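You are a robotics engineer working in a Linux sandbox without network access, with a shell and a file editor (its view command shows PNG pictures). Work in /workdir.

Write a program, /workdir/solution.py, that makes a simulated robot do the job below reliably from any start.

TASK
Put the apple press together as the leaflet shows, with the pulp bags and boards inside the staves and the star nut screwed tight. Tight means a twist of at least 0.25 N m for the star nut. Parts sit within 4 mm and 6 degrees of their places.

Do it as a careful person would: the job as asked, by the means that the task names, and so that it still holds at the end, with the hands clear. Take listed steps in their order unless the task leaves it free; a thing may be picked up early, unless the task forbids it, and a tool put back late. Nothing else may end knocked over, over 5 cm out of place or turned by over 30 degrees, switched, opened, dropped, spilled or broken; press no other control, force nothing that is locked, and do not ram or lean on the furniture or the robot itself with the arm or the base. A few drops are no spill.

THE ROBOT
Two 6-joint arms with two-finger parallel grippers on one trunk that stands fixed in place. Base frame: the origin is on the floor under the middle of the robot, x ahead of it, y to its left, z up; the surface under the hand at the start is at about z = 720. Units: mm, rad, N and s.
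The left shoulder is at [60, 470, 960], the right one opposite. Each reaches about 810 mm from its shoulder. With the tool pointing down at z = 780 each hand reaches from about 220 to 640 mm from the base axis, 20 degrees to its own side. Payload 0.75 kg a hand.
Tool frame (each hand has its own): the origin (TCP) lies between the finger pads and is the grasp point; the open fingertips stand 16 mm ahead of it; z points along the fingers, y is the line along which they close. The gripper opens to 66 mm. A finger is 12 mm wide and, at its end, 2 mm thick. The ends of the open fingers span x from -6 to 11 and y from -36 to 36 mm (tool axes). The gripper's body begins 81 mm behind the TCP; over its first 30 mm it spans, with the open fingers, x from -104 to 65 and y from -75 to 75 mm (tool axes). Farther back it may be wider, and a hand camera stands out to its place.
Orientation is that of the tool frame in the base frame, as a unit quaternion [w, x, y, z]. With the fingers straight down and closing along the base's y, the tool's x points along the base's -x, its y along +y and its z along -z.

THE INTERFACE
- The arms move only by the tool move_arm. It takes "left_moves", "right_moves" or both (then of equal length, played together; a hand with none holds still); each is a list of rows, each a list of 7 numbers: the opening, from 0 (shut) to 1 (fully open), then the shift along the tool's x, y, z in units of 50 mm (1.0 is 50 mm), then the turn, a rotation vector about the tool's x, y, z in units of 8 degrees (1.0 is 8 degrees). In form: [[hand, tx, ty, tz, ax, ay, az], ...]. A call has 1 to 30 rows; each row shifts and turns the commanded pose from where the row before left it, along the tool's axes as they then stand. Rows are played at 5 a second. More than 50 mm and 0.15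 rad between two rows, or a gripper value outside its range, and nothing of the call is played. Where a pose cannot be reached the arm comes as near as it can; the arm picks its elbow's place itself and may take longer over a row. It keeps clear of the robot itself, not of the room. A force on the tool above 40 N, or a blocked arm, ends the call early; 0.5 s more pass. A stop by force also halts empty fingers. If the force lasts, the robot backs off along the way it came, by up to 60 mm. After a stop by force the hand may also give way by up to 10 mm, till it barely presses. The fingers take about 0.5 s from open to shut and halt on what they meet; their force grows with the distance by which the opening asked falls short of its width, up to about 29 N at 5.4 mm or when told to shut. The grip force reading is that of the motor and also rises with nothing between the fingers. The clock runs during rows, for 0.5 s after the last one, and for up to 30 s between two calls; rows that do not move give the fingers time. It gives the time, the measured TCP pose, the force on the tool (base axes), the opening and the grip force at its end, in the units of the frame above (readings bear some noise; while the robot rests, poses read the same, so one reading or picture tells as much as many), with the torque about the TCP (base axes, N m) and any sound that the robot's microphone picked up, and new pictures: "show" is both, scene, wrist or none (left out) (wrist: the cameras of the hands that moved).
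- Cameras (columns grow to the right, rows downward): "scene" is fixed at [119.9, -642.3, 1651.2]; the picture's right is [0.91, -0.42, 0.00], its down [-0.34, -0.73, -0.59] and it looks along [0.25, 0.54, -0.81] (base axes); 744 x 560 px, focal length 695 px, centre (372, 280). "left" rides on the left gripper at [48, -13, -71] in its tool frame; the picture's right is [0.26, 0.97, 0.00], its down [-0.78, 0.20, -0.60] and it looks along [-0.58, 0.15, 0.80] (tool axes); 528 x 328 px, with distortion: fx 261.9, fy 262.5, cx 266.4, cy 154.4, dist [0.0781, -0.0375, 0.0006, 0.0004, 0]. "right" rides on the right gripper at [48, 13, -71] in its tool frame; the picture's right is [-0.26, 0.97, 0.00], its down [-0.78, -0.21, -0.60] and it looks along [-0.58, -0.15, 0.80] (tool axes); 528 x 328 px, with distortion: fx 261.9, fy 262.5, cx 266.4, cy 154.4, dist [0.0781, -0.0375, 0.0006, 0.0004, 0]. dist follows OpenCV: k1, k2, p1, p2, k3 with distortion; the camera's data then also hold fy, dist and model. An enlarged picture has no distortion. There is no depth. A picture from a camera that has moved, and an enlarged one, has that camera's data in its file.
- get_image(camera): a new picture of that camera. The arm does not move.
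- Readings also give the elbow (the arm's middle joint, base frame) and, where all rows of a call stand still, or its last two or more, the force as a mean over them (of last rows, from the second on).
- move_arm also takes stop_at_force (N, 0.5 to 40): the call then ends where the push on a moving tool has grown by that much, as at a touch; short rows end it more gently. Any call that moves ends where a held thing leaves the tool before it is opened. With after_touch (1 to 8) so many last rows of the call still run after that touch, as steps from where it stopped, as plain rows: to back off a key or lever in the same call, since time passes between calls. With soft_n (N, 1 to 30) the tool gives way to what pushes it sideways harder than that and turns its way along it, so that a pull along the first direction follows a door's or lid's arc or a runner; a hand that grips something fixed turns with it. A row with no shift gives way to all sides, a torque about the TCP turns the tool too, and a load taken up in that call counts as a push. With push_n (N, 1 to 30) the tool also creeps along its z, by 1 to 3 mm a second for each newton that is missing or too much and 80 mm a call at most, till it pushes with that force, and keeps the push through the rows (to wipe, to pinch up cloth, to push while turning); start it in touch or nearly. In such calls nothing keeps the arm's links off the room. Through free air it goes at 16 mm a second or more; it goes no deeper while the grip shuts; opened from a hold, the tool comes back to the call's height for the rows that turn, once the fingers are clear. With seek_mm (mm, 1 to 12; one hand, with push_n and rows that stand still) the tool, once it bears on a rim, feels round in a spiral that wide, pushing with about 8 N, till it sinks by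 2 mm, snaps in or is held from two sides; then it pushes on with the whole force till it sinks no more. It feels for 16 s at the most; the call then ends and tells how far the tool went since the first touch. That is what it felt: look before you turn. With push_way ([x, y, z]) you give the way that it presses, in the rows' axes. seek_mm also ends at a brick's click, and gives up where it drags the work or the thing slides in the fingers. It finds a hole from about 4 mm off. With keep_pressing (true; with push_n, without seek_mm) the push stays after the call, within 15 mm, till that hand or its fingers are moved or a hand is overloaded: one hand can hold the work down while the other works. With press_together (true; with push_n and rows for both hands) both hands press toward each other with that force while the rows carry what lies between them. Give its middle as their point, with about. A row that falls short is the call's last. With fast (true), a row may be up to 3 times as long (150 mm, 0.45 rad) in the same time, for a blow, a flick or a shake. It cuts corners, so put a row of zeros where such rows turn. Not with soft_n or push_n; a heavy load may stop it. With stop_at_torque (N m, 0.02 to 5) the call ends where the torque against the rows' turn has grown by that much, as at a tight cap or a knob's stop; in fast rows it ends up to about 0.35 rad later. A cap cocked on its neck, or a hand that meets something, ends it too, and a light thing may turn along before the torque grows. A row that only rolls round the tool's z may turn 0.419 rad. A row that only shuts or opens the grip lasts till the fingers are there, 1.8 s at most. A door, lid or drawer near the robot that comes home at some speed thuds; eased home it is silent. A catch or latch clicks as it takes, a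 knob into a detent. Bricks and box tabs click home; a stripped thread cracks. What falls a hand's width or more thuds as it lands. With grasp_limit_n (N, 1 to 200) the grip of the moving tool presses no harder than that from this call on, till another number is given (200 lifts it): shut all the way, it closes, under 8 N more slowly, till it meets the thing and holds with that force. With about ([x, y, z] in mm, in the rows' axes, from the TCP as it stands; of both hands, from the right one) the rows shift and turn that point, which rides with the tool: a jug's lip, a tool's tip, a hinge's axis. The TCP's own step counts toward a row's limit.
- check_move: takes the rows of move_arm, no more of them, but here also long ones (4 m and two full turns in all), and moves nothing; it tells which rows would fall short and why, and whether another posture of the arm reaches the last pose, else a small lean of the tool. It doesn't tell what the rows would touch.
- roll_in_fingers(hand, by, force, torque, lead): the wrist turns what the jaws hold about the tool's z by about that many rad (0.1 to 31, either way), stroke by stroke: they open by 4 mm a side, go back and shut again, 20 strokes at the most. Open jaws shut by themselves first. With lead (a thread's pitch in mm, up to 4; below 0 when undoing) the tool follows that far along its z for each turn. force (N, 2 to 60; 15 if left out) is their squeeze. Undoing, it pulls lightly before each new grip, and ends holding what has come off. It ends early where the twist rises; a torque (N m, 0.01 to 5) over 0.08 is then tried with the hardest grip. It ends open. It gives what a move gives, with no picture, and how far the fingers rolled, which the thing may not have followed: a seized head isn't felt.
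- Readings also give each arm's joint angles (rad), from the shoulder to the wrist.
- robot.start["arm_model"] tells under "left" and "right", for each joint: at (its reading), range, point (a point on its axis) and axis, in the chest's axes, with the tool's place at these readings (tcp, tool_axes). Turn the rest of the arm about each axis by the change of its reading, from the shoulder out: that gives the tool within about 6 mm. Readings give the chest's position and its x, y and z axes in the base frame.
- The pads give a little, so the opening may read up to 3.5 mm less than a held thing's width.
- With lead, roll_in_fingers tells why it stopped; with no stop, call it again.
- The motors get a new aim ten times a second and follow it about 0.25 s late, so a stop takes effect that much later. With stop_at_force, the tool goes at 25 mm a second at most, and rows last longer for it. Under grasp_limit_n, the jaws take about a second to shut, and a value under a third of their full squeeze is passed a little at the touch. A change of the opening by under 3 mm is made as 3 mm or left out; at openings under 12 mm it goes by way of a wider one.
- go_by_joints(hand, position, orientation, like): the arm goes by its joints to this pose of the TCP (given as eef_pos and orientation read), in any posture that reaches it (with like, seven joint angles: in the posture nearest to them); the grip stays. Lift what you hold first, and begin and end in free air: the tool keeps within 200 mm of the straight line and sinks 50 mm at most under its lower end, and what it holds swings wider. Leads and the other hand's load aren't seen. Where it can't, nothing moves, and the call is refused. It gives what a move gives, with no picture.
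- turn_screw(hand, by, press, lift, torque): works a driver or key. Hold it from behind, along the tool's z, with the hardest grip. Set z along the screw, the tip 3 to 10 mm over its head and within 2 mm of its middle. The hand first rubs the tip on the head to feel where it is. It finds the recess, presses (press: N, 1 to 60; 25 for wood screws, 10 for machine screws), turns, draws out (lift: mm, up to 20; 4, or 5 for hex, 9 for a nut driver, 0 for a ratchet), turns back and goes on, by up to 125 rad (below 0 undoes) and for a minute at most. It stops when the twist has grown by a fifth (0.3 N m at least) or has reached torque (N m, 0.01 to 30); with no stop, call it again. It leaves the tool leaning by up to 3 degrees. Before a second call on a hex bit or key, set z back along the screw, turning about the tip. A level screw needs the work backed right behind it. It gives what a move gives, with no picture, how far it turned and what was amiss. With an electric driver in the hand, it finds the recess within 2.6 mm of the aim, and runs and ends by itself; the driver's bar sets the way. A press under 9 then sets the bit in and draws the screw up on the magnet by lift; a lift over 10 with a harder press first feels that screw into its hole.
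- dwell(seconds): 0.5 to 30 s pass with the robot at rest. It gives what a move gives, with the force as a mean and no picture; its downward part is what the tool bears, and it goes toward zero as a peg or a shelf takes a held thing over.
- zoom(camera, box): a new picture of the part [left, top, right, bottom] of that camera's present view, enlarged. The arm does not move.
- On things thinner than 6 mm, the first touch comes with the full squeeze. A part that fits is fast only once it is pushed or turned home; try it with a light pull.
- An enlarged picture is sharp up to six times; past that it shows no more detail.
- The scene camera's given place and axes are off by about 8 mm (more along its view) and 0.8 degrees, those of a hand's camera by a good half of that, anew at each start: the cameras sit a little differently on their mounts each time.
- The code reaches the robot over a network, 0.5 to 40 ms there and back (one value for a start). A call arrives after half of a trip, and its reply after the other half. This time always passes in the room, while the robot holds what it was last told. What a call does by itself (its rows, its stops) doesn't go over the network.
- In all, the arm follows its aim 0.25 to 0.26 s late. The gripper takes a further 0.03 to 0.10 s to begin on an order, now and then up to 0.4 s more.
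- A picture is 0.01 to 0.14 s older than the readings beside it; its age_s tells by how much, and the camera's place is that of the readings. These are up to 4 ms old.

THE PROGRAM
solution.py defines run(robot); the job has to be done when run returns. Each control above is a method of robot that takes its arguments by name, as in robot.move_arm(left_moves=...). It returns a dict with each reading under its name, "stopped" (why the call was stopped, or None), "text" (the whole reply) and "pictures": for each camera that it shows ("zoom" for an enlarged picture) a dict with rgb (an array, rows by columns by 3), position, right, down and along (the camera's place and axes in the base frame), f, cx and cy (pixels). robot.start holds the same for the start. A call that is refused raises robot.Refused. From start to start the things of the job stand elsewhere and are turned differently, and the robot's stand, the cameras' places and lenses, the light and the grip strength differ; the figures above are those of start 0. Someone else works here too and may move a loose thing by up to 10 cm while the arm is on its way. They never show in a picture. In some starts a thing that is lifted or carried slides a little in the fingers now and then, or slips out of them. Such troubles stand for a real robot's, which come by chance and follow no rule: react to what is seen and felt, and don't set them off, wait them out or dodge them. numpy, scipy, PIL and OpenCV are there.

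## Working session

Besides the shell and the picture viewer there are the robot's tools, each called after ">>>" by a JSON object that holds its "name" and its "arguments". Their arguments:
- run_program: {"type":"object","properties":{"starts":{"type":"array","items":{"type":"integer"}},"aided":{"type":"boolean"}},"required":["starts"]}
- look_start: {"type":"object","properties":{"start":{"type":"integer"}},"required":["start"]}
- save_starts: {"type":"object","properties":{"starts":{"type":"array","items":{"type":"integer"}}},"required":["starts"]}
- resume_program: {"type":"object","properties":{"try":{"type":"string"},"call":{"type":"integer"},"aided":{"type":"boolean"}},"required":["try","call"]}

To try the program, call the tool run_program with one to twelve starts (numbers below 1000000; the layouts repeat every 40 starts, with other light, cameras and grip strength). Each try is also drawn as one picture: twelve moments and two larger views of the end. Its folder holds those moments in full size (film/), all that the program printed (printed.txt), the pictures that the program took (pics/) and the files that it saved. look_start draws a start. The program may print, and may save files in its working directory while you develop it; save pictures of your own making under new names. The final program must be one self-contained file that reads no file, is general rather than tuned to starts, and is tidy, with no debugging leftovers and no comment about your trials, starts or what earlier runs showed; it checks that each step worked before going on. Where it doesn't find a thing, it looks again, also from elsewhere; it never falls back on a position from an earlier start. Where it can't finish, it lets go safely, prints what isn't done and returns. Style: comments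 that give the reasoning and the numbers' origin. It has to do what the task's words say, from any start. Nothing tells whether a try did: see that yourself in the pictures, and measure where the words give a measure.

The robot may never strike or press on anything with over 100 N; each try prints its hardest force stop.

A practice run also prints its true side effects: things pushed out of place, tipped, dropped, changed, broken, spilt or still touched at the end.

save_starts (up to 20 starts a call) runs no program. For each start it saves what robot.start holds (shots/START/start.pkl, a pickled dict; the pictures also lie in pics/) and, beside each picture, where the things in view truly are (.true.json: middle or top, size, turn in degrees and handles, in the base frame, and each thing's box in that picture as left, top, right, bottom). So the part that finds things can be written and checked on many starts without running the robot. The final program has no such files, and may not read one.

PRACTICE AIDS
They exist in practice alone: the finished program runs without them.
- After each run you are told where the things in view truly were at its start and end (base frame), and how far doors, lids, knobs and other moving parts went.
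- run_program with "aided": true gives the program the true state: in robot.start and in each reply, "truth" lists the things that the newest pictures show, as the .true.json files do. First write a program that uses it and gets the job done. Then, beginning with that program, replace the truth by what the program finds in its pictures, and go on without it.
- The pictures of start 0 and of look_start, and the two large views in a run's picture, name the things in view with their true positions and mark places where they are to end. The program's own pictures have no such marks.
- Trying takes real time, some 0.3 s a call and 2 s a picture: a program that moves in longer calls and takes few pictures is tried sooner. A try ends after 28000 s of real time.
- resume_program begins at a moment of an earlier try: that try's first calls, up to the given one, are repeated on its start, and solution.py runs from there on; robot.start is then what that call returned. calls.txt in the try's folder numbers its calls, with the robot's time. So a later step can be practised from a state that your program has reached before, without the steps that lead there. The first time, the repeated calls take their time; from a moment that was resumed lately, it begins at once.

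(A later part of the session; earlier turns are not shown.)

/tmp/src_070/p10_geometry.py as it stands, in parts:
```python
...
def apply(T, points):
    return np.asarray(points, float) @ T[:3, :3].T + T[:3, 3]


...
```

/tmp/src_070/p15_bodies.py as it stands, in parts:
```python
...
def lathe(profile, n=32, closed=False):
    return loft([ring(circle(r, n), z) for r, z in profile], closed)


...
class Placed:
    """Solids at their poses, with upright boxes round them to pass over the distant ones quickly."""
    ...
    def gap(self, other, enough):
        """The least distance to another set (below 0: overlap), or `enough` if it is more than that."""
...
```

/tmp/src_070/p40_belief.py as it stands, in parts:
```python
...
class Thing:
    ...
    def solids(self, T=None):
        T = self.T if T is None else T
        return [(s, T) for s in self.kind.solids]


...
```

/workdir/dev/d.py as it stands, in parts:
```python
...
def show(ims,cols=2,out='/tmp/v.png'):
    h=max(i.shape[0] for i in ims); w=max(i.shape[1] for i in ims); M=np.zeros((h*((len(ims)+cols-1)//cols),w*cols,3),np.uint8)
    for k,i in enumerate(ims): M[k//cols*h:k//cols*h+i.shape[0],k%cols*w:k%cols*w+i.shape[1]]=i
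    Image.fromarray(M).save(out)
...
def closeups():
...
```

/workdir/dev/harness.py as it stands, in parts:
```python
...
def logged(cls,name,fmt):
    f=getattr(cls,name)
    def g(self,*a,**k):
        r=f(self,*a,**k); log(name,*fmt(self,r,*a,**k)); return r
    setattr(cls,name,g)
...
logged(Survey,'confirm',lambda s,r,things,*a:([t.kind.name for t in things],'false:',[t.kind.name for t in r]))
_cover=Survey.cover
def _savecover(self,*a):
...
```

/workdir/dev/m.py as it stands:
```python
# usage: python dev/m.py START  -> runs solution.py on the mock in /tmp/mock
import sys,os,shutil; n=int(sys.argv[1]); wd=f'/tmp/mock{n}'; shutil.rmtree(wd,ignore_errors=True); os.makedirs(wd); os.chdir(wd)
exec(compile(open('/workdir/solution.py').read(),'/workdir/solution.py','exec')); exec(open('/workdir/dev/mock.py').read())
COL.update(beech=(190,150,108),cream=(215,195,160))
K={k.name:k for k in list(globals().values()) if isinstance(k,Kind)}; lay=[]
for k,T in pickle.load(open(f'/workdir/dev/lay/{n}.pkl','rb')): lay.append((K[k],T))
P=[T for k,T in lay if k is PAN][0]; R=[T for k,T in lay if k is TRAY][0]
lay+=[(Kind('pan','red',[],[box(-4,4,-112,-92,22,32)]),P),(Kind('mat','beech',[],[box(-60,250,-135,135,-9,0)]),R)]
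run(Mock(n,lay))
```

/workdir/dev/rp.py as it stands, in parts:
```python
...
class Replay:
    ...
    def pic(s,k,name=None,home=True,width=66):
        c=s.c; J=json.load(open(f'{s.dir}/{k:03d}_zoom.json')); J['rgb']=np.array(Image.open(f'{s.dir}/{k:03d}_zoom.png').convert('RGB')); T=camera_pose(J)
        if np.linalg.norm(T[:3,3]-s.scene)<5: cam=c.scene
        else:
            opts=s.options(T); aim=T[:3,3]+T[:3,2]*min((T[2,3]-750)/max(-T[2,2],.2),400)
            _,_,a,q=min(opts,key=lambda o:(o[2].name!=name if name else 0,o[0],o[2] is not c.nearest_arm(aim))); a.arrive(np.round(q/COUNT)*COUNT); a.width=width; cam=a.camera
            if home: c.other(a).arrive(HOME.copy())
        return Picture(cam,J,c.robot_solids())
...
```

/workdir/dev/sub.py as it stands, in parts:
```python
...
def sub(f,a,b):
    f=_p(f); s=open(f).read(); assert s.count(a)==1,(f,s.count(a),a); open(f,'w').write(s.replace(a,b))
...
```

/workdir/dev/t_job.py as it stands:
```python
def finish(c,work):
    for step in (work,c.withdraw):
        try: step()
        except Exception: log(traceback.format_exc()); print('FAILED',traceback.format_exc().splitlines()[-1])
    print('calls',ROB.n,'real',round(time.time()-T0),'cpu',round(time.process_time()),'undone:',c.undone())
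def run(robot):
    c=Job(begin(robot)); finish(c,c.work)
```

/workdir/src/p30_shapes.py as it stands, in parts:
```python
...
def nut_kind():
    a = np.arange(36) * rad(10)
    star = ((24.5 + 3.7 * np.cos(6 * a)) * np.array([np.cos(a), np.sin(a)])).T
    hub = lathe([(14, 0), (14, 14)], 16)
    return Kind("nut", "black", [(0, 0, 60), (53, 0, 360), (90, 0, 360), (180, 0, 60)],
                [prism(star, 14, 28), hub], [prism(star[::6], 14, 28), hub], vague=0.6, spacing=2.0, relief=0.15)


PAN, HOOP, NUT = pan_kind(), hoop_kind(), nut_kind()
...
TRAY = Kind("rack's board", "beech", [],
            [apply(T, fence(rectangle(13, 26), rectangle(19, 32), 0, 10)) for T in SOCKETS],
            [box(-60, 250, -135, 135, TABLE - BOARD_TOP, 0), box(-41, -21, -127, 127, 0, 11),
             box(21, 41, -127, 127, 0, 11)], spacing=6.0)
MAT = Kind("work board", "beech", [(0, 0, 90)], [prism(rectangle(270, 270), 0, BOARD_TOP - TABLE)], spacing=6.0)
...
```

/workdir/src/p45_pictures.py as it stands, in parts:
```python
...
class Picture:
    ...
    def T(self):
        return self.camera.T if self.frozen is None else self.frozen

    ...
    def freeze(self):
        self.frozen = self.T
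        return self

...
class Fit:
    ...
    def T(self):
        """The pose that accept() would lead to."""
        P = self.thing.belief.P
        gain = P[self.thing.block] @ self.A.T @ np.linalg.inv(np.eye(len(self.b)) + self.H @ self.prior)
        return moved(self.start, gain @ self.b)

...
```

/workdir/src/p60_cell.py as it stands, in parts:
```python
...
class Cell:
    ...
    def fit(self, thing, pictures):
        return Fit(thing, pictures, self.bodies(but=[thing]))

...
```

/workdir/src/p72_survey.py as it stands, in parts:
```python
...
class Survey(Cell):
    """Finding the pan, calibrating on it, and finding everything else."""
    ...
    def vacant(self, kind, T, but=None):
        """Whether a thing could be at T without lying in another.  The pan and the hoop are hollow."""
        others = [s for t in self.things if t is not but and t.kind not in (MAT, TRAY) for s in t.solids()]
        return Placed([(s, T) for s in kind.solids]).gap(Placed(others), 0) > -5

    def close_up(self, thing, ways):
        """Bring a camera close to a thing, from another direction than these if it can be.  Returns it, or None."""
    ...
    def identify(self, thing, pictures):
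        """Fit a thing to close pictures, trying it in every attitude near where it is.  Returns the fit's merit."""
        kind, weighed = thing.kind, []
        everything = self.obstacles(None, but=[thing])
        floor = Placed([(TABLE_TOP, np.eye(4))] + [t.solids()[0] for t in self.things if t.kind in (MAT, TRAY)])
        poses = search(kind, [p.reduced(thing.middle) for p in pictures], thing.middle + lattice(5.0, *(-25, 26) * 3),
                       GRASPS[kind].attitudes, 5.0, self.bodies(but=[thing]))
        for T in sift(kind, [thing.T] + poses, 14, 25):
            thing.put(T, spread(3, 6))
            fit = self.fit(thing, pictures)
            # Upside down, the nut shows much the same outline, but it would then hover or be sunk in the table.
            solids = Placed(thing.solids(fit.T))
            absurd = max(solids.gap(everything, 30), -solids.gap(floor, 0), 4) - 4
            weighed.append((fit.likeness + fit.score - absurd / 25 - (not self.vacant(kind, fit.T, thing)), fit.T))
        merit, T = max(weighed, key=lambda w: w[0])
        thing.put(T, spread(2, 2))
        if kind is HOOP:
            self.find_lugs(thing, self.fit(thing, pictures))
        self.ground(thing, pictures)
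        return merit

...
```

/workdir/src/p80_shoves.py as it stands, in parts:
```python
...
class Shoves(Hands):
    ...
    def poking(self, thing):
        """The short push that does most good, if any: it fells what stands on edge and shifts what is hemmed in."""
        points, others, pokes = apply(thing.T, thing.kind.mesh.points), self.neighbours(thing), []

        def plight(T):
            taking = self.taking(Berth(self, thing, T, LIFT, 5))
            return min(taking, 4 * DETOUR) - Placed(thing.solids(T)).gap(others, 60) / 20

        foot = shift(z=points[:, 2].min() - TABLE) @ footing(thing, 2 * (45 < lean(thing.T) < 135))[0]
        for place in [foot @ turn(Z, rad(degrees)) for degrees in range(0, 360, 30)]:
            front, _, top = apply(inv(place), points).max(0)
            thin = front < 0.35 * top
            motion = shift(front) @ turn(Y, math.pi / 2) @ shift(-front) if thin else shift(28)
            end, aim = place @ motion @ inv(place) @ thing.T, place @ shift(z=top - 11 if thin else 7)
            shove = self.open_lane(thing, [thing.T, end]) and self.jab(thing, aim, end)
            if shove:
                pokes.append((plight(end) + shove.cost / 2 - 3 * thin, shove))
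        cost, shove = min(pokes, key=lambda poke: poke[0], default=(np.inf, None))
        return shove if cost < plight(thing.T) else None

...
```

```bash
cd /workdir; cat src/p75_hands.py; cat dev/d.py
```

```text
# ---------------------------------------------------------------- handling

PRESS = 16.0        # mm by which a command may lead a thing that is held up; the soft arm then presses with 10 to 20 N


class Lost(Exception):
    """A thing is not where it was thought to be, on the table or in the hand."""

    def __init__(self, thing):
        super().__init__(f"a {thing.kind.name} is not where it was")
        self.thing = thing


def misfit(thing, T):
    """How far (mm, degrees) a thing is from a pose, or from the nearest that its symmetry makes the same."""
    D = inv(T) @ thing.T
    period = GRASPS[thing.kind].period
    twist = 0 if thing.kind in (BLOCK, WASHER, NUT) else math.degrees(wrap(heading(D), period))
    off = thing.middle - apply(T, thing.kind.mesh.middle)
    off[2] = max(abs(off[2]) - 2.5, 0)      # what it rests on sets its height, which pictures tell to 2.5 mm
    return np.array([np.linalg.norm(off), math.hypot(lean(D), twist)])


def levelled(thing, T):
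    """A thing's own place and heading at the height and level of the pose T, which pictures tell less well."""
    middle = thing.kind.mesh.middle
    R = rot(Z * heading(thing.T @ inv(T))) @ T[:3, :3]
    return pose((*thing.middle[:2], apply(T, middle)[2]), R) @ shift(*-middle)


def wound(T, nut, angle):
    """The pose T as it is carried along when a nut at the pose `nut` is turned clockwise down its thread."""
    x, y = nut[:2, 3]
    return shift(x, y, -PITCH * angle / (2 * math.pi)) @ turn(Z, -angle) @ shift(-x, -y) @ T


class Hands(Planner):
    """Taking things up and putting them down, under the eyes of all three cameras."""

    # Looking.

    def sees(self, camera, thing):
        return self.in_sight(camera.T, camera, samples(thing), self.bodies(but=[thing]) + self.robot_solids())

    def pictures_of(self, thing):
        """New pictures from those cameras that have a thing in sight, each first corrected by the pan if it can be.

        One that has never been is left out: it may be so far off that it takes one thing's edges for another's.
        """
        pictures = []
        for camera in self.cameras:
            if self.sees(camera, thing) > 0.2:
                due = camera not in self.sighted or (thing is not self.pan
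                                                     and apart(camera.T, self.sighted[camera])[0] > 10)
                if due and self.sees(camera, self.pan) > 0.2:
                    self.sight_pan(self.picture(camera, samples(self.pan)))
                if camera in self.sighted:
                    pictures.append(self.picture(camera, samples(thing), 14))
        return pictures

    def look(self, thing, doubts, about=None, least=LIKE_ENOUGH - 0.05):
        """Fit a thing anew, allowing that it has moved by each of `doubts` in turn.  Returns whether it was seen.

        A wider doubt wins only by a clearly better fit, as it gives more room to a false one.
        """
        pictures = self.pictures_of(thing)
        if not pictures:
            return False
        before, best = self.belief.P.copy(), (least - 0.05, None, None)
        for doubt in doubts:
            thing.loosen(doubt, about)
            fit = self.fit(thing, pictures)
            if fit.likeness > best[0] + 0.05:
                best = fit.likeness, fit, self.belief.P
            self.belief.P = before.copy()
            if fit.likeness > 0.5 and fit.surprise < 4.5:
                break
        if best[1]:
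            self.belief.P = best[2]
            best[1].accept()
        return bool(best[1])

    def look_in_hand(self, arm):
        """See how a thing sits in the fingers now: it can slide along the pads and turn between them."""
        thing = arm.load
        doubts = [spread((1, 0.2, 1), (0.3, 1.5, 0.3)), spread((4, 0.5, 4), (1.5, 6, 1.5)),
                  spread((8, 1, 8), (4, 18, 4))]
        if arm.dropped:
            raise Lost(thing)
        return self.look(thing, doubts, arm.tool @ shift(*PAD))

    def check_pan(self):
        """The pan stands free, so it may have been shifted with all that is in it."""
        shares = {camera: self.sees(camera, self.pan) for camera in self.sighted}
        if self.look(self.pan, [spread((mm, mm, 0), (0, 0, mm / 2)) for mm in (0.15, 3)]):
            self.sighted.update({camera: camera.T for camera in shares if shares[camera] > 0.2})
        elif max(shares.values()) > 0.5:
            raise Lost(self.pan)

    def watch(self, arm, points, postures, thing, anew=False):
        """Have the other hand's camera on these points of a thing, well clear of these postures of this arm.

        A held thing turns most easily about the line along which the fingers close, which shows best along that line.
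        """
        other, closing = self.other(arm), arm.tool_at(postures[0])[:3, 1]
        avoid = Placed([s for q in postures for s in arm.with_load(q)])
        screens = arm.solids(postures[0])
        eye = other.camera.T
        if (not anew and np.linalg.norm(eye[:3, 3] - points.mean(0)) < 400 and abs(eye[:3, 2] @ closing) > 0.4
                and Placed(other.solids()).gap(avoid, 40) >= 40
                and self.in_sight(eye, other.camera, points, self.bodies([thing]) + screens + other.solids()) > 0.7):
            return

        def cost(T, _):
            sameness = np.maximum(0, 1 - np.linalg.norm(T[:, :3, 3] - eye[:3, 3], axis=1) / 150)
            return -2.5 * np.abs(T[:, :3, 2] @ closing) + 5 * anew * sameness

        for share, far in ((0.85, 340), (0.6, 430), (0.35, 600)):
            q = self.viewpoint(other, points, (210, far), (10, 60), cost, share, [thing], avoid, screens)
            way = q is not None and self.route(other, other.q, q)
            if way:
                return other.follow(other.through(way))
        self.go(other, HOME)

    # Taking.

    def approach(self, arm, T):
        """Go to a tool pose, the other arm drawing back if it stands too near."""
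        q, other = arm.joints_for(T), self.other(arm)
        if Placed(arm.with_load(q)).gap(Placed(other.solids()), 35) < 35:
            self.go(other, HOME)
        self.go(arm, q)

    def bring(self, arm, T, onward, point, within, tries):
        """Home in on the tool pose T till a point (tool axes) is so near its line towards the pose `onward`.

        Returns how near it came.
        """
        way = unit(onward[:3, 3] - T[:3, 3])
        for k in range(tries + 1):
            miss = apply(arm.tool, point) - apply(T, point)
            aside = np.linalg.norm(np.cross(miss, way))
            if (aside < within * (1 + 0.25 * max(k - 3, 0)) and abs(miss @ way) < 2.5) or k == tries:
                return aside
            arm.home_in(T, onward)

    def hover(self, arm, T, opening, thing, leeway):
        """Go to a tool pose near a thing.  Returns whether that is still within `leeway` (mm, degrees) of its place."""
        if abs(arm.opening - opening) > 3:
            arm.set_opening(opening)
        arm.anchor()
        self.approach(arm, T)
        planned = thing.T
        if not (self.look_in_hand(thing.holder) if thing.holder else
                self.look(thing, [spread((1, 1, 0.3), (0.3, 0.3, 1)), spread((6, 6, 1), (1, 1, 8))])):
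            raise Lost(thing)
        return (np.array(apart(thing.T, planned)) < leeway).all()

    def reach(self, transfer):
        """Bring the open fingers round a thing.  Returns False if it is no longer where the plan took it to be."""
        arm, thing = transfer.arm, transfer.source.thing
        opening = min(transfer.width + 2 * transfer.source.room, FULL_OPENING)
        if not self.hover(arm, thing.T @ transfer.grasp @ shift(z=-BACK), opening, thing, (6, 8)):
            return False
        # The hand is put in line while its fingertips are still short of the thing, and once more round it.
        for short, within in ((26, 1.5), (0, 2.0)):
            tool = thing.T @ transfer.grasp
            arm.glide(tool @ shift(z=-short), speed=0.35)
            self.bring(arm, tool @ shift(z=-short), tool @ shift(z=10), PAD, within, 3)
        return True

    def take(self, transfer):
        arm, berth, thing = transfer.arm, transfer.source, transfer.source.thing
        if not self.reach(transfer):
            return False
        if not arm.pinch(transfer.width):
            self.let_go(arm, transfer.width + 2 * berth.room)
            raise Lost(thing)
        giver = thing.holder
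        self.hold(arm, thing)
        if giver:
            giver.load = None
            self.let_go(giver, giver.gripped + 20)
        # Pinched askew, it may or may not turn square to the pads.
        askew = math.degrees(math.acos(np.abs(transfer.grasp[:3, 1]).max()))
        thing.loosen(spread(0, (0, 0, 0.6 * askew)), thing.T @ pose(apply(transfer.grasp, PAD)))
        arm.glide(*[w @ arm.tool for w in berth.way], speed=0.35)
        return True

    def hold(self, arm, thing):
        """The pads centre the thing and turn it square to them; along them it may be anywhere near."""
        arm.load, arm.gripped = thing, arm.width
        thing.put(thing.T, spread(0, 0), arm)
        thing.loosen(spread((2, 1.2, 2), (1.5, 3, 2)), arm.tool @ shift(*PAD))

    # Putting down.

    def let_go(self, arm, opening):
        if arm.load:
            arm.load.put(arm.load.T, spread(1, 1))
        arm.load = None
        arm.set_opening(opening)
        arm.glide(arm.tool @ shift(z=-BACK), gain=0)

    def arrive(self, transfer):
        """Bring the held thing to just over the mouth of its berth.  Returns False if the plan no longer holds."""
        arm, berth, thing = transfer.arm, transfer.target, transfer.arm.load

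        def tool(way):
            return way @ transfer.goal @ inv(thing.local)

        def steady():
            """Whether the thing is seen, and sits in the fingers much as the plan took it to."""
            if not self.look_in_hand(arm):
                self.watch(arm, points, postures, thing, anew=True)
                if not self.look_in_hand(arm):
                    raise Lost(thing)
            return (np.array(apart(inv(thing.local), transfer.grasp)) < (4, 4)).all()

        low, high = berth.way[0], berth.way[-1]
        postures = [arm.joints_for(tool(w)) for w in berth.way + [shift(z=60) @ high]]
        postures += self.sweep(arm, tool(np.eye(4)), transfer.goal, berth.stroke)
        points = np.r_[samples(thing, low @ transfer.goal), samples(thing, high @ transfer.goal)]
        self.watch(arm, points, postures, thing)
        self.check_pan()
        if (np.array(apart(self.pan.T, berth.landmark)) > (5, 4)).any():
            return False
        if berth.seat:
            transfer.goal = self.pan.T @ inv(berth.landmark) @ transfer.goal
        self.approach(arm, tool(high))
        if not steady():
            return False
        arm.glide(*[tool(w) for w in berth.way[::-1]], speed=0.35, gain=0.4)
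        within = berth.seat.within if berth.seat else 3
        if steady() and self.bring(arm, tool(low), tool(np.eye(4)), thing.local[:3, 3], within, 6) < within + 1.2:
            return True
        arm.glide(*[w @ inv(low) @ arm.tool for w in berth.way[1:]], speed=0.35, gain=0)
        return False

    def sink(self, arm, goal, height):
        """Push the held thing down, by its command, till it would be so high over the pose `goal` or is held up."""
        while True:
            left = arm.load.T[2, 3] - goal[2, 3] - height
            step = min(left, PRESS - arm.lead)
            if step > 1:
                arm.nudge(*[-Z * s for s in np.linspace(0, step, math.ceil(step / 3) + 1)[1:]])
            if step <= 1 or step == left:
                return arm.load.T[2, 3] - goal[2, 3]

    def enter(self, arm, goal, mouth):
        """Get the held thing through the mouth of its seat.  Returns whether it went in.

        Where it catches, the soft arm presses it on the rim with some 7 N while a small circle finds the opening.
        """
        height = self.sink(arm, goal, max(mouth - 11, 0))
        for radius in (2.5, 3.5):
            if height > mouth - 5.5:
                arm.nudge(*[radius * (rot(Z * rad(a)) @ X) for a in range(0, 361, 45)], np.zeros(3))
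                height = arm.load.T[2, 3] - goal[2, 3]
        return height <= mouth - 5.5

    def sweep(self, arm, T, nut, angle):
        """Postures all through a stroke from the tool pose T, and drawn back from those."""
        return [arm.joints_for(wound(T, nut, a) @ shift(z=z))
                for a in np.arange(0, angle + 0.01, rad(30)) for z in (0, -BACK)]

    def wind(self, arm, T, nut, angle, pace=7, **options):
        """Take the tool from pose T round a nut at that pose, at so many degrees a row."""
        poses = [wound(T, nut, angle * share) for share in eased(abs(angle) / rad(pace))]
        arm.follow(list(arm.joints_for(np.array(poses))), **options)

    def deliver(self, transfer, leeway):
        """Put the held thing down within `leeway` (mm, degrees) of its berth.  Returns False if it is still held."""
        if not self.arrive(transfer):
            return False
        arm, berth, thing, goal = transfer.arm, transfer.target, transfer.arm.load, transfer.goal
        mouth = berth.seat.mouth if berth.seat else 0
        if not mouth or self.enter(arm, goal, mouth):
            # Pressed hard, the arm would give way sideways and drag the thing along.
            if self.sink(arm, goal, -1.0) > 2.5 and mouth:
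                self.sink(arm, goal, -2.0)
            if berth.stroke:
                self.wind(arm, shift(z=-2) @ goal @ inv(thing.local), goal, berth.stroke, gain=0)
            if self.look_in_hand(arm) and (misfit(thing, goal) < leeway).all():
                self.let_go(arm, arm.gripped + 1 + 2 * berth.room)
                return True
        rise = shift(z=goal[2, 3] - thing.T[2, 3])
        arm.glide(*[w @ rise @ arm.tool for w in berth.way], speed=0.3, gain=0)
        return False
import glob,pickle,time,sys
for f in sorted(glob.glob('/workdir/src/p*.py')): exec(compile(open(f).read(),f,'exec'))
from PIL import Image
np.set_printoptions(precision=2,suppress=True,linewidth=200)
def show(ims,cols=2,out='/tmp/v.png'):
    h=max(i.shape[0] for i in ims); w=max(i.shape[1] for i in ims); M=np.zeros((h*((len(ims)+cols-1)//cols),w*cols,3),np.uint8)
    for k,i in enumerate(ims): M[k//cols*h:k//cols*h+i.shape[0],k%cols*w:k%cols*w+i.shape[1]]=i
    Image.fromarray(M).save(out)
def draw(p,items,scale=1,col=(0,255,0),im=None,occl=True):
    if im is None: im=cv2.resize(p.rgb,None,fx=scale,fy=scale,interpolation=cv2.INTER_AREA if scale<1 else cv2.INTER_CUBIC)
    for k,(m,T) in enumerate(items):
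        for u in Outline(p,m,T,(items[:k]+items[k+1:]+p.robot_solids) if occl else []).uv:
            cv2.circle(im,tuple(int(round(x*16)) for x in (u+.5)*scale-.5),10,col,-1,cv2.LINE_AA,4)
    return im
def label(im,t): cv2.putText(im,str(t),(4,16),0,.5,(0,0,0),3); cv2.putText(im,str(t),(4,16),0,.5,(255,255,255),1); return im
class R0: pass
def load(n,run='013'):
    D=pickle.load(open(f'/workdir/runs/{run}_start{n}/rec.pkl','rb')); r=R0(); r.start=D['start']; return Cell(r),D
def goto(c,d):
    for a,q,w in zip(c.arms,d['q'],d['w']): a.arrive(q); a.width=w
    return Picture(dict(scene=c.scene,left=c.arms[0].camera,right=c.arms[1].camera)[d['cam']],d['data'],c.robot_solids())
def truepan(D): tp=[t for t in D['truth'] if 'pan' in t['name']][0]; return shift(*tp['centre'][:2],720)@turn(Z,rad(tp['yaw']))@shift(0,11)
STARTS=[0,1,2,4,6,7,13,15,17]
def truerack(D):
    S=[t for t in D['truth'] if 'stave' in t['name']]; c=np.array([t['centre'][:2] for t in S]); return shift(*(c.min(0)+c.max(0))/2,729)@turn(Z,rad(S[0]['yaw']+90))
def calibrated(n):
    c,D=load(n); P=truepan(D); K=truerack(D)
    pan=c.add(PAN,P,spread((.4,.4,.3),(.03,.03,.4))); rack=c.add(RACK,K,spread((1,1,.3),(.03,.03,.5)))
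    for it in range(2):
        pics=[]
        for d in D['rec']:
            p=goto(c,d); p.tag=d['tag']
            for th in (pan,rack)[:it+1]:
                f=c.fit(th,[p])
                if f.score>0.4 and f.amount>40: f.accept()
            pics.append(p.freeze())
        if it==0:
            for o in c.arms+[a.camera for a in c.arms]+[c.scene]: c.belief.restart(o.block,np.diag(o.doubt**2))
            pan.put(P,spread((.4,.4,.3),(.03,.03,.4)))
    for p in pics: p.maps={}
    return c,D,pics
import json
def shot_truth(n):
    allt={}
    for cam in('scene','left','right'):
        for t in json.load(open(f'/workdir/shots/{n}/pics/000_{cam}.true.json'))['things']: allt[(t['name'],tuple(t['centre']))]=t
    return dict(truth=list(allt.values()))
def blank(n):
    r=R0(); r.start=pickle.load(open(f'/workdir/shots/{n}/start.pkl','rb')); c=Cell(r); c.unexplored=[]; return c
def closeups():
    A=pickle.load(open('/workdir/runs/009_start0/cal.pkl','rb')); r=R0(); r.start=A['start']; c=Cell(r); P=shift(453,-40,720)@turn(Z,rad(-90)); out={}
    def go(d):
        for a in c.arms: a.arrive(read_joints(d['read'],a.name)); a.width=d['read'][a.name+'_width']
        return Picture(c.arms[d['side']=='right'].camera,d['pic'],c.robot_solids())
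    pan=c.add(PAN,P,spread((.4,.4,.3),(.03,.03,.4)))
    for it in range(2):
        for d in A['D']:
            if d['what']=='pan':
                f=c.fit(pan,[go(d)])
                if f.score>.4: f.accept()
        if it==0:
            for o in c.arms+[a.camera for a in c.arms]: c.belief.restart(o.block,np.diag(o.doubt**2))
    for d in A['D']: out.setdefault(d['what'],[]).append(go(d).freeze())
    return c,out
def loadck(path):
    exec(open('/workdir/dev/harness.py').read().split('def overlay')[0],globals())
    global ROB
    ROB=R0(); return restore(path)
def centre(t): return t.middle
def loadjob(p):
    c=loadck('/workdir/runs/'+p); c.__class__=Job
    if c.bare.shape!=TILES.shape[:2]: c.bare=np.pad(c.bare,[(2,4),(0,0)]); c.map_under([t for t in c.things if t.kind in GRASPS and t.kind is not STAVE])
    if p<'066':
        m=c.all_of(MAT)[0]; T=c.square_patch()[1]
        if np.linalg.norm((T-m.T)[:2,3])>20: m.local=T
    return c
def planview(c,extra=[],out='/tmp/v.png',ret=False):
    im=np.full((640,1300,3),255,np.uint8); px=lambda p:np.int32(np.c_[620-p[:,1],800-p[:,0]])
    for t in TILES[c.bare>0]: u=px(t[None])[0]; im[max(u[1]-5,0):u[1]+5,u[0]-5:u[0]+5]=(200,215,255)
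    for pairs,col in [(t.solids(),(0,0,0)) for t in c.things]+extra:
        for s,T in pairs: cv2.polylines(im,[cv2.convexHull(px(apply(T,s.corners)))],True,col,1)
    if ret: return im
    Image.fromarray(im).save(out)
```

```bash
cd /workdir; cat dev/sub.py; cat > /tmp/e.py <<'EOF'
exec(open('/workdir/dev/sub.py').read())
sub('p72_survey','''        """Whether a thing could be at T without lying in another.  The pan and the hoop are hollow."""
        others = [s for t in self.things if t is not but and t.kind not in (MAT, TRAY) for s in t.solids()]
        return Placed([(s, T) for s in kind.solids]).gap(Placed(others), 0) > -5
''','''        """Whether a thing could be at T without lying in another.  The pan and the hoop are hollow."""
        there = Placed([(s, T) for s in kind.solids])
        return all(there.gap(Placed(t.solids()), 0) > (-24 if t.kind in (PAN, HOOP) else -5)
                   for t in self.things if t is not but and t.kind not in (MAT, TRAY))
''')
EOF
python /tmp/e.py; time python /tmp/a.py; cat src/p45_pictures.py | sed -n 150,314p
```

```text
def _p(f): return '/workdir/'+f if '/' in f else '/workdir/src/'+f+'.py'
def sub(f,a,b):
    f=_p(f); s=open(f).read(); assert s.count(a)==1,(f,s.count(a),a); open(f,'w').write(s.replace(a,b))
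def cut(f,a,z,b=''):
    "replace from the start of text a up to (not including) text z"
    f=_p(f); s=open(f).read(); i=s.index(a); j=s.index(z,i) if z else len(s); open(f,'w').write(s[:i]+b+s[j:])
(np.float64(0.52), array([ 626., -168.]), array([ 615., -151.])) (np.float64(0.49), array([ 740., -183.]), array([ 617., -150.])) (np.float64(0.52), array([626., -59.]), array([ 615., -151.])) (np.float64(0.17), array([732.,   4.]), array([717., -18.]))
   0.10 0.43 [349.01 -29.83 741.85] up [ 0.04 -0.13  0.99] from [0. 0. 1.]
   0.60 0.72 [344.81 -26.56 762.11] up [0.46 0.89 0.  ] from [0.44 0.87 0.2 ]
   0.30 0.58 [339.25 -26.74 757.85] up [-0.64  0.77  0.04] from [-0.71  0.69  0.09]
   0.21 0.47 [354.26 -52.59 764.68] up [-0.15  0.99  0.05] from [-0.1   0.96  0.26]
   0.32 0.56 [356.13 -26.91 764.8 ] up [-0.06  1.    0.03] from [0. 1. 0.]
   0.31 0.55 [354.98 -27.3  765.29] up [ 0.1   0.99 -0.03] from [0. 1. 0.]
   0.08 0.40 [348.06  -9.64 717.15] up [ 0.22 -0.97 -0.03] from [ 0.27 -0.94  0.21]
   0.17 0.47 [352.41 -24.79 748.93] up [-0.08 -0.86  0.5 ] from [-0.18 -0.84  0.51]
   0.11 0.50 [354.71 -17.26 747.23] up [-0.35  0.83  0.44] from [-0.43  0.74  0.52]
   0.14 0.43 [345.03 -34.47 743.95] up [-0.45  0.66  0.6 ] from [-0.43  0.74  0.52]
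   0.14 0.45 [342.65 -13.25 750.85] up [0.54 0.76 0.37] from [0.51 0.75 0.42]
   0.17 0.47 [353.09 -21.39 741.33] up [ 0.07  0.99 -0.07] from [0. 1. 0.]
   0.10 0.48 [348.89 -29.93 758.92] up [-0.52  0.8   0.29] from [-0.59  0.75  0.31]
   0.15 0.47 [352.65 -22.15 744.13] up [-0.12  0.95  0.3 ] from [-0.1   0.96  0.26]
   0.65 0.73 [344.79 -26.56 761.77] up [0.46 0.89 0.  ] from [0.46 0.89 0.  ]
30 1.3207995339713094 [344.79 -26.56 761.77] [[ 0.89 -0.46  0.05]
 [ 0.05 -0.02 -1.  ]
 [ 0.46  0.89  0.  ]] 8.68575930595398
   0.65 0.80 [ 465.22 -559.75  720.72] up [ 0.01 -0.    1.  ] from [0. 0. 1.]
   0.48 0.65 [ 465.71 -558.99  732.61] up [ 0.11 -0.02 -0.99] from [-0. -0. -1.]
   0.49 0.64 [ 464.61 -559.37  733.5 ] up [ 0.07 -0.04 -1.  ] from [ 0.18 -0.2  -0.97]
   0.48 0.65 [ 466.02 -559.36  732.71] up [-0.09 -0.04 -0.99] from [-0. -0. -1.]
   0.49 0.65 [ 465.67 -558.94  732.64] up [ 0.04 -0.1  -0.99] from [-0. -0. -1.]
   0.41 0.62 [ 464.47 -560.2   735.57] up [ 0.09  0.   -1.  ] from [-0. -0. -1.]
   0.49 0.65 [ 465.77 -559.02  732.65] up [-0.05  0.09 -0.99] from [-0. -0. -1.]
   0.66 0.80 [ 465.82 -559.82  718.46] up [-0.01 -0.    1.  ] from [0. 0. 1.]
   0.36 0.63 [ 464.92 -561.68  723.37] up [0.01 0.43 0.9 ] from [0.14 0.44 0.89]
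   0.49 0.65 [ 465.81 -559.04  732.64] up [-0.06 -0.09 -0.99] from [-0. -0. -1.]
   0.51 0.73 [ 464.81 -560.45  716.56] up [0.01 0.12 0.99] from [0.14 0.44 0.89]
   0.32 0.57 [ 466.52 -560.25  732.69] up [ 0.1  -0.14 -0.99] from [ 0.17 -0.43 -0.89]
   0.31 0.59 [ 465.11 -561.63  725.9 ] up [0.43 0.28 0.86] from [0.42 0.35 0.83]
   0.66 0.80 [ 465.82 -559.82  718.51] up [0.01 0.01 1.  ] from [0. 0. 1.]
   0.49 0.65 [ 465.79 -558.91  732.48] up [ 0.03 -0.11 -0.99] from [ 0.04 -0.1  -0.99]
   0.46 0.60 [ 465.43 -559.44  733.91] up [ 0. -0. -1.] from [ 0. -0. -1.]
37 1.1357436019157425 [ 465.43 -559.44  733.91] [[-1.    0.07 -0.  ]
 [ 0.07  1.   -0.  ]
 [ 0.   -0.   -1.  ]] 2.263073682785034
        index, self.outer = mesh.edges_from(inv(C)[:3, 3])
        points = apply(C, mesh.points[index])
        seen = picture.shows(points)
        seen[seen] = ~hidden(points[seen], [(mesh, C)] + [(body, view @ at) for body, at in others])
        index, self.outer = index[seen], self.outer[seen]
        points = apply(C, mesh.rounded(index, self.outer, inv(C)[:3, 3]))
        self.uv = picture.pixels(points)
        self.within = picture.pixels(points - 2.5 * mesh.outward[index] @ C[:3, :3].T)
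        along = (picture.pixels(points + 0.1 * mesh.tangents[index] @ C[:3, :3].T) - self.uv) * 10
        length = np.linalg.norm(along, axis=1) + 1e-9
        self.normals = along[:, ::-1] * [-1, 1] / length[:, None]
        # Points closer than 4 px tell the same.
        self.weights = np.minimum(1, length * mesh.lengths[index] / 4) * np.where(self.outer, 1.0, mesh.relief)
        slope = np.concatenate([np.broadcast_to(np.eye(2), (len(index), 2, 2)),
                                -(points[:, :2] / points[:, 2:])[..., None]], 2)
        slope = slope * (picture.f / points[:, 2])[:, None, None] @ C[:3, :3]
        # Pixels for each of: the mesh's shift and turn in its own axes, and the focal length's error.
        self.motion = np.concatenate([slope, np.cross(mesh.points[index][:, None], slope),
                                      (self.uv - picture.centre)[..., None]], 2)
        self.across = np.einsum("ni,nij->nj", self.normals, self.motion)


FROZEN_DOUBT = spread(1.0, 0.2)     # of a camera that has moved on since


class Fit:
    """A thing's pose fitted to the edges in some pictures.  Nothing is believed until accept()."""

    def __init__(self, thing, pictures, others, seed=0):
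        self.thing, self.pictures, self.others = thing, pictures, others
        self.mesh, self.start, belief = thing.kind.mesh, thing.T, thing.belief
        back = adjoint(inv(self.start))
        n = 7 * len(pictures)
        # Seven quantities for each picture: the thing's error as seen from that camera, and the lens's.
        vague = np.r_[spread(thing.kind.vague, thing.kind.vague / 2), 1e-4]
        self.A, self.noise = np.zeros((n, len(belief.P))), np.diag(np.tile(vague ** 2, len(pictures)))
        for k, picture in enumerate(pictures):
            rows = slice(7 * k, 7 * k + 6)
            self.A[rows] = back @ thing.twist()
            if picture.frozen is None:
                self.A[rows] -= back @ picture.camera.twist()
                self.A[7 * k + 6, picture.camera.block.stop - 1] = 1
            else:
                B = adjoint(inv(self.start) @ picture.T)
                self.noise[rows, rows] += B @ np.diag(FROZEN_DOUBT ** 2) @ B.T
        self.prior = self.A @ belief.P @ self.A.T + self.noise
        self.root = np.linalg.cholesky(self.prior + 1e-12 * np.eye(n))
        self.random = np.random.default_rng(seed)
        self.score = self.amount = self.colour = self.surprise = 0.0
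        self.delta, self.H, self.b = np.zeros(n), np.zeros((n, n)), np.zeros(n)
        self.search()

    def outlines(self, delta):
        """Each picture's outline of the thing, were its errors these."""
        out = []
        for picture, d in zip(self.pictures, delta.reshape(-1, 7)):
            outline = Outline(picture, self.mesh, moved(self.start, d), self.others + picture.robot_solids)
            outline.uv = outline.uv + outline.motion[..., 6] * d[6]
            out.append(outline)
        return out

    def search(self):
        """Try many poses that the belief allows on blurred edges, then refine the few best."""
        outlines = self.outlines(self.delta)
        if sum(o.weights.sum() for o in outlines) < 8:
            return
        swing = max(np.sqrt(np.square(o.across @ self.root[7 * k:7 * k + 7]).sum(1).mean())
                    for k, o in enumerate(outlines) if len(o.uv))
        starts = [np.zeros(len(self.delta))]
        if swing > 1.5:
            starts = self.likely_poses(outlines, swing)
        best = max((self.refine(self.root @ z) for z in starts), key=lambda r: r[0])
        _, self.delta, self.H, self.b, self.score, self.colour, self.amount = best
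        self.surprise = np.linalg.norm(np.linalg.solve(self.root, self.delta))

    def likely_poses(self, outlines, swing):
        blur = 2 if swing < 7 else 4 if swing < 20 else 7
        slopes = np.concatenate([o.across @ self.root[7 * k:7 * k + 7] for k, o in enumerate(outlines)])
        strength, axes = np.linalg.eigh(slopes.T @ slopes / len(slopes))
        strength, axes = np.sqrt(strength[strength > 0.1]), axes[:, strength > 0.1]     # px for one deviation

        def merit(w, blur):
            total = 0
            for k, (picture, o) in enumerate(zip(self.pictures, outlines)):
                some = slice(None, None, len(o.uv) // 160 + 1)
                motion = (o.motion[some] @ self.root[7 * k:7 * k + 7] @ axes).astype(np.float32)
                shifts = np.swapaxes(motion @ w.T.astype(np.float32), 1, 2)
                uv, within = (a[some, None].astype(np.float32) + shifts for a in (o.uv, o.within))
                found = (picture.edges_at(uv, direction_bins(o.normals[some])[:, None], blur)
                         + 0.3 * picture.colour_at(within, self.thing.kind.colour))
                total = total + o.weights[some] @ found * some.step
            return total / sum(o.weights.sum() for o in outlines) - 0.004 * np.square(w).sum(1)

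        def distinct(w, value, count, px):
            kept = []
            for i in np.argsort(-value)[:300]:
                if len(kept) < count and all(np.linalg.norm((w[i] - k) * strength) > px for k in kept):
                    kept.append(w[i])
            return np.array(kept)

        w = self.random.normal(size=(3000, len(strength))) * np.linspace(0, 2.5, 3000)[:, None] ** 0.5
        w = distinct(w, merit(w, blur), 8, 1.5 * blur)
        for step, blur in ((1.0 * blur, blur), (0.6 * blur, blur), (0.6 * blur, min(blur, 4)), (1.5, 2), (0.8, 2)):
            tries = w[:, None] + self.random.normal(size=(len(w), 60, w.shape[1])) * np.minimum(
                step / strength / 1.5, 0.7) * np.linspace(0, 1.5, 60)[:, None]
            value = merit(tries.reshape(-1, w.shape[1]), blur).reshape(len(w), 60)
            w, value = tries[np.arange(len(w)), value.argmax(1)], value.max(1)
        good = value > value.max() - 0.1
        return list(distinct(w[good], value[good], 3, 2.5) @ axes.T)

    def refine(self, delta):
        """Pull the outline onto the nearest edges, with a narrowing sense of what is near."""
        n = len(delta)
        for widths in ((3.0, 2.4, 2.0, 1.6), (1.6, 1.2, 1.0, 0.9, 0.9)):
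            outlines, base = self.outlines(delta), delta
            found = [p.edges_across(o.uv, o.normals, math.ceil(2.5 * widths[0])) if len(o.uv) else None
                     for p, o in zip(self.pictures, outlines)]
            for width in widths:
                H, b, matched = np.zeros((n, n)), np.zeros(n), 0.0
                for k, (o, edges) in enumerate(zip(outlines, found)):
                    if edges is not None:
                        rows = slice(7 * k, 7 * k + 7)
                        miss = edges[0] - (o.across @ (delta - base)[rows])[:, None]
                        chance = edges[1] * np.exp(-0.5 * (miss / (1.3 * width)) ** 2)
                        total = chance.sum(1) + 1e-9
                        weight = o.weights * total / (total + 0.15)
                        matched += weight.sum()
                        # Neighbouring points err alike, so each counts as a fifth.
                        weighted = o.across.T * (0.2 * weight / width ** 2)
                        H[rows, rows] = weighted @ o.across
                        b[rows] = weighted @ ((chance * miss).sum(1) / total + o.across @ delta[rows])
                delta = self.prior @ np.linalg.solve(np.eye(n) + H @ self.prior, b)
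        amount = sum(o.weights.sum() for o in outlines)
        score = matched / max(amount, 8)
        colour = sum(o.weights @ p.colour_at(o.within, self.thing.kind.colour)
                     for p, o in zip(self.pictures, outlines)) / max(amount, 8)
        unlikely = np.square(np.linalg.solve(self.root, delta)).sum()
        return score + 0.4 * colour - 0.003 * unlikely, delta, H, b, score, colour, amount

    @cached_property
    def likeness(self):
        """How surely (0 to 1) this is the thing: it has its colour, and clear edges in every direction.

        Wood grain or a board's rim can stand in for the edges of one direction, so the weaker ones count.
        """
        support, amounts = [0.0], [6.0]
        for p, o in zip(self.pictures, self.outlines(self.delta)):
            bins = direction_bins(o.normals)
            clear = np.minimum(p.edges_at(o.uv, bins, 1) / 0.6, 1)
            for k in range(BINS):
                amounts.append(o.weights[bins == k].sum() + 1e-9)
                support.append(o.weights[bins == k] @ clear[bins == k] / amounts[-1])
        order = np.argsort(support)
        share = np.diff(np.minimum(np.cumsum(np.array(amounts)[order]) / sum(amounts), 0.55), prepend=0) / 0.55
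        return share @ np.array(support)[order] * min(1.0, 0.4 + 1.5 * self.colour) - 0.001 * self.surprise ** 2

    @property
    def T(self):
        """The pose that accept() would lead to."""
        P = self.thing.belief.P
        gain = P[self.thing.block] @ self.A.T @ np.linalg.inv(np.eye(len(self.b)) + self.H @ self.prior)
        return moved(self.start, gain @ self.b)

    def accept(self):
        self.thing.belief.learn(self.A, self.noise, self.H, self.b)
real	0m23.183s
user	0m32.118s
sys	0m0.448s
```

View /tmp/v.png

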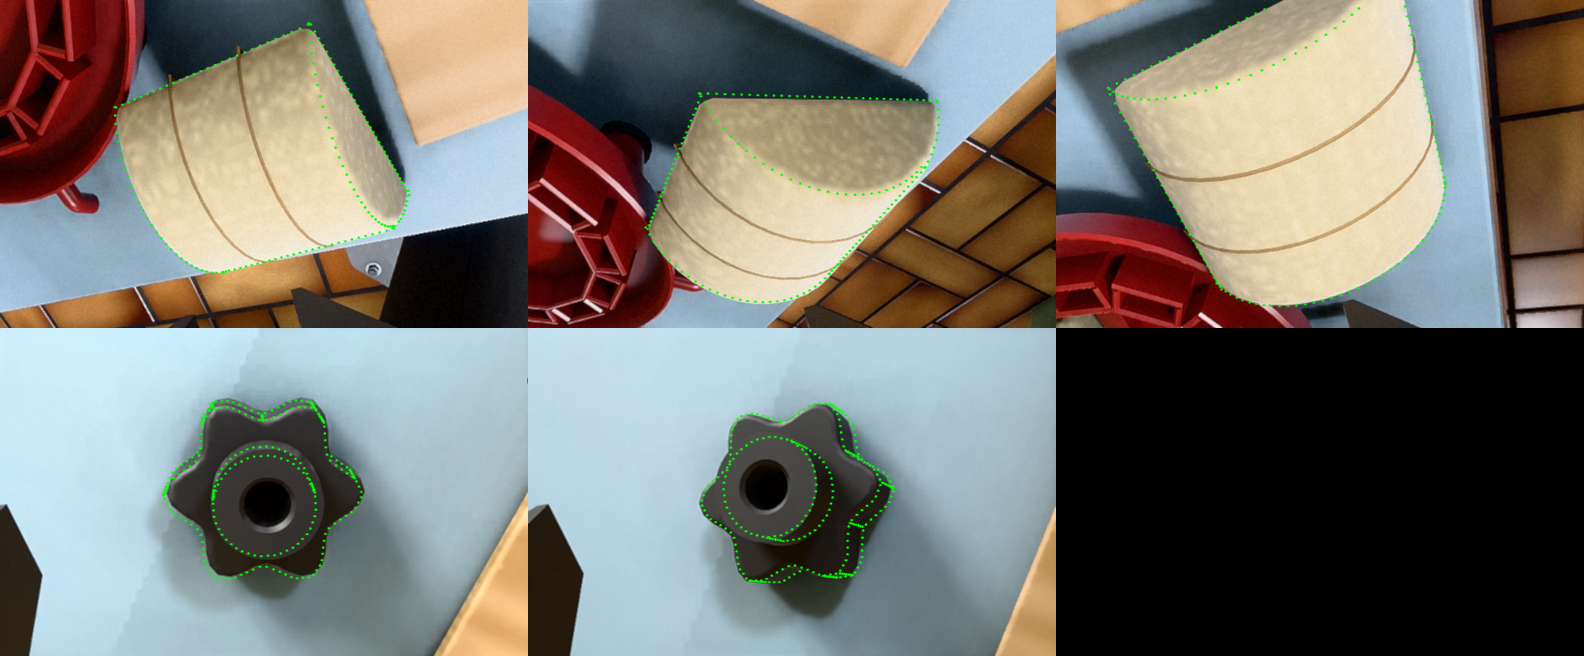

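```bash
cd /workdir; cat > /tmp/b.py <<'EOF'
exec(open('/workdir/dev/rp.py').read())
R=Replay('070',37); c=R.c; c.unexplored=[]
inv_ps=[R.pic(k,'right',width=57).freeze() for k in (865,868)]
c2,out=closeups(); print({k:len(v) for k,v in out.items()})
ims=[cv2.resize(p.rgb,None,fx=1.5,fy=1.5) for p in inv_ps+out['nut'][:4]]
ims=[(255*(i/255.)**0.55).astype(np.uint8) for i in ims]
show(ims,2)
EOF
python /tmp/b.py
```

```text
{'all': 1, 'pan': 20, 'hoop': 7, 'rack': 7, 'block': 7, 'washer': 7, 'nut': 7, 'bag': 7, 'board': 7, 'fingers': 20, 'hand': 14}
```

View /tmp/v.png

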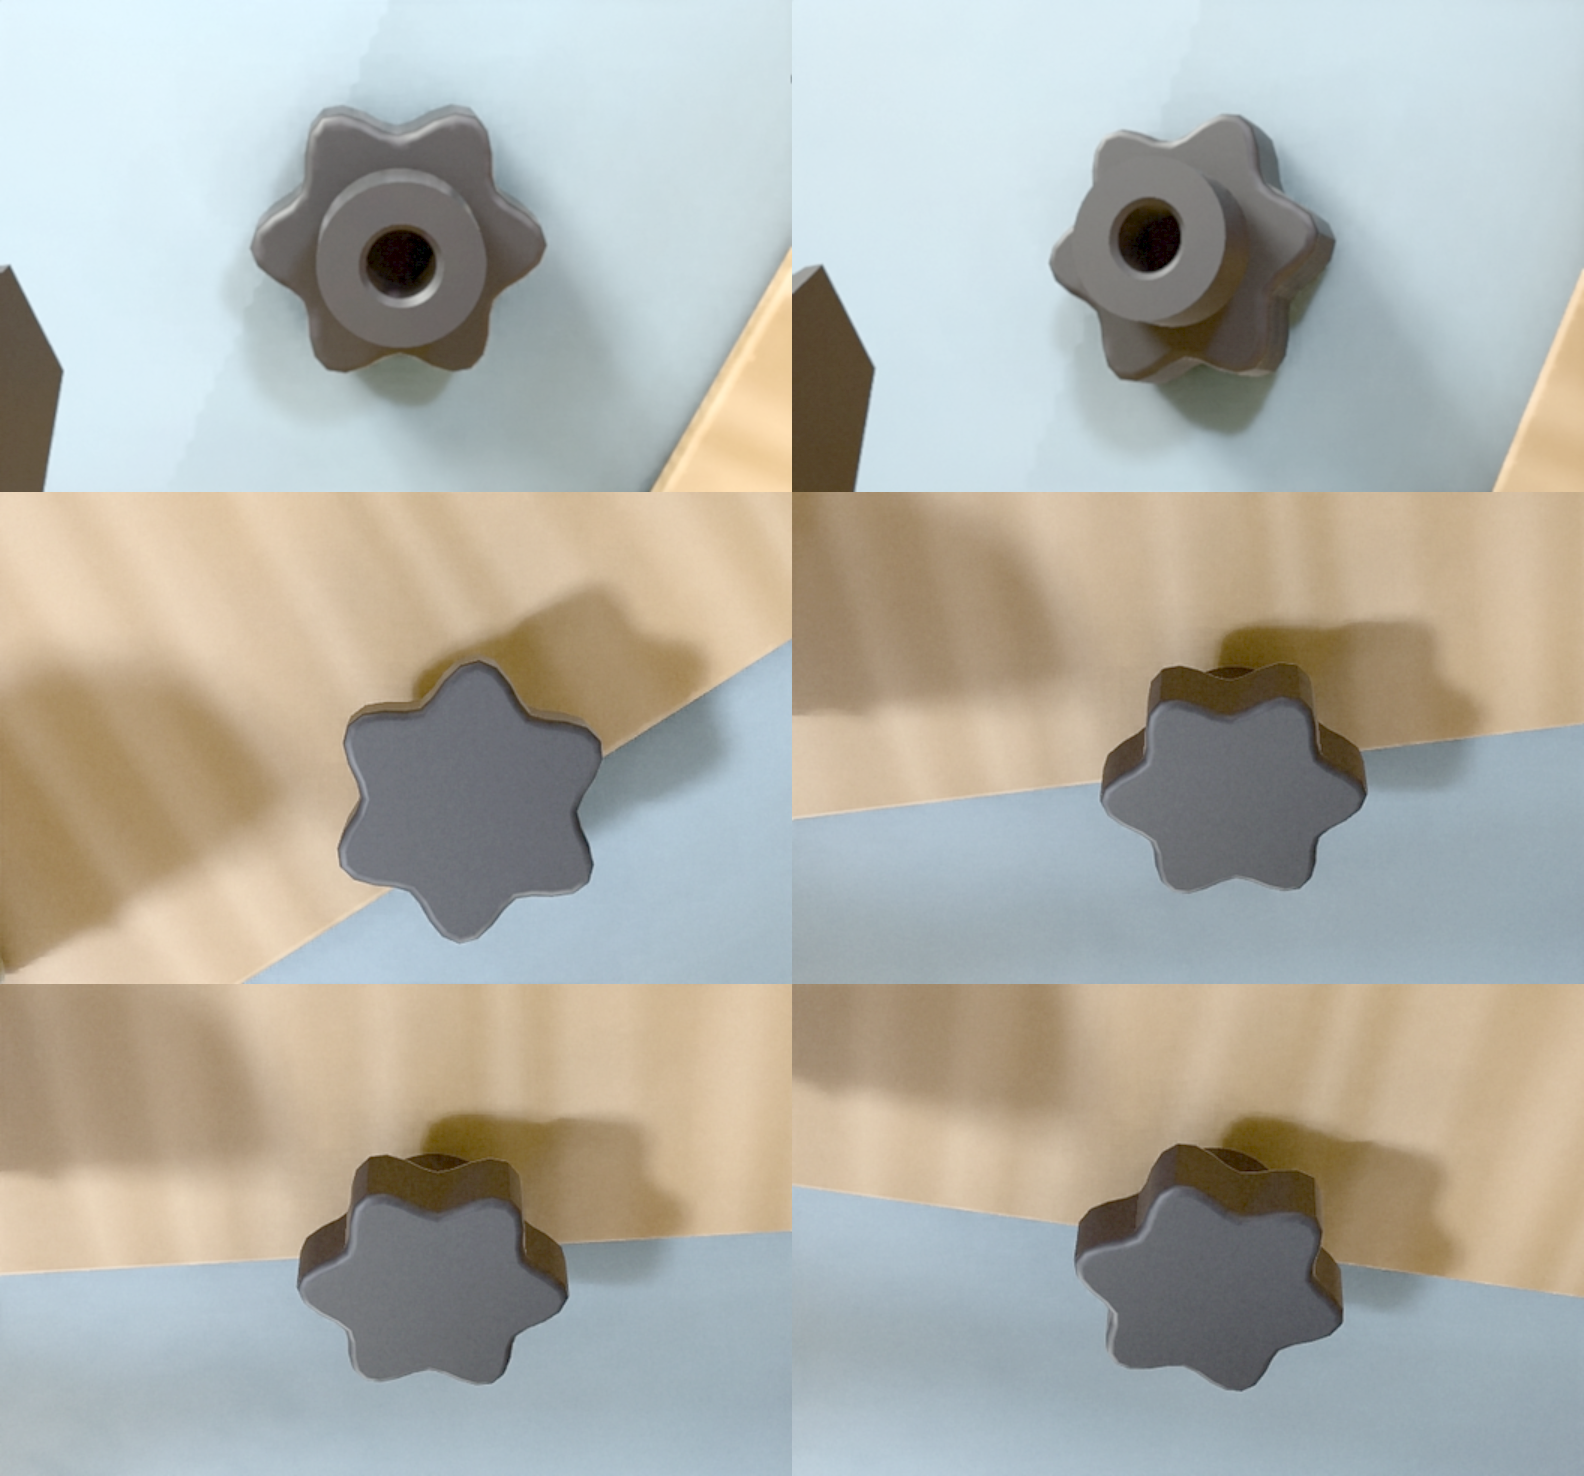

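```bash
cd /workdir; cat > /tmp/e.py <<'EOF'
exec(open('/workdir/dev/sub.py').read())
sub('p72_survey','''            absurd = max(solids.gap(everything, 30), -solids.gap(floor, 0), 4) - 4
            weighed.append((fit.likeness + fit.score - absurd / 25 - (not self.vacant(kind, fit.T, thing)), fit.T))
''','''            absurd = max((solids.gap(everything, 30) - 4) / 25, (-solids.gap(floor, 0) - 4) / 10,
                         not self.vacant(kind, fit.T, thing))
            weighed.append((fit.likeness + fit.score - absurd, fit.T))
''')
sub('p30_shapes','hub = lathe([(14, 0), (14, 14)], 16)','hub = lathe([(15, 0), (15, 14)], 16)')
sub('p80_shoves','top - 11 if thin else 7)','top - 11 if thin else np.clip(top / 2, 7, 24))')
sub('dev/harness.py',"_cover=Survey.cover","""logged(Survey,'examine',lambda s,r,th,T,*a:(r,th.kind.name,'at',apply(T,th.kind.mesh.middle),'->',th.middle,'up',th.T[2,:3]))
logged(Survey,'identify',lambda s,r,th,*a:(float(r),th.kind.name))
logged(Survey,'blobs',lambda s,r,kind,*a:(kind.name,[apply(T,kind.mesh.middle).round() for T in r]))
_cover=Survey.cover""")
EOF
python /tmp/e.py; python /tmp/a.py | grep -v '^   0'; python dev/build.py dev/harness.py dev/h_job.py dev/t_job.py; time python dev/m.py 0 2>&1 | tail -20
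```

```text
(np.float64(0.52), array([ 626., -168.]), array([ 615., -151.])) (np.float64(0.49), array([ 740., -183.]), array([ 617., -150.])) (np.float64(0.52), array([626., -59.]), array([ 615., -151.])) (np.float64(0.17), array([732.,   4.]), array([717., -18.]))
30 1.3207995339713094 [344.79 -26.56 761.77] [[ 0.89 -0.46  0.05]
 [ 0.05 -0.02 -1.  ]
 [ 0.46  0.89  0.  ]] 8.318589687347412
37 1.367523781751963 [ 465.37 -559.54  734.03] [[ 0.56  0.83 -0.  ]
 [ 0.83 -0.56 -0.  ]
 [-0.   -0.   -1.  ]] 2.1637790203094482
3350 lines
Step done: bag
Step done: board
Step done: stave
Step done: hoop
Step done: block
Step done: washer
Step done: nut
FAILED Stuck: the nut would not come tight
calls 991 real 113 cpu 151 undone: screw the nut tight
real	1m53.707s
user	2m30.448s
sys	0m0.420s
```

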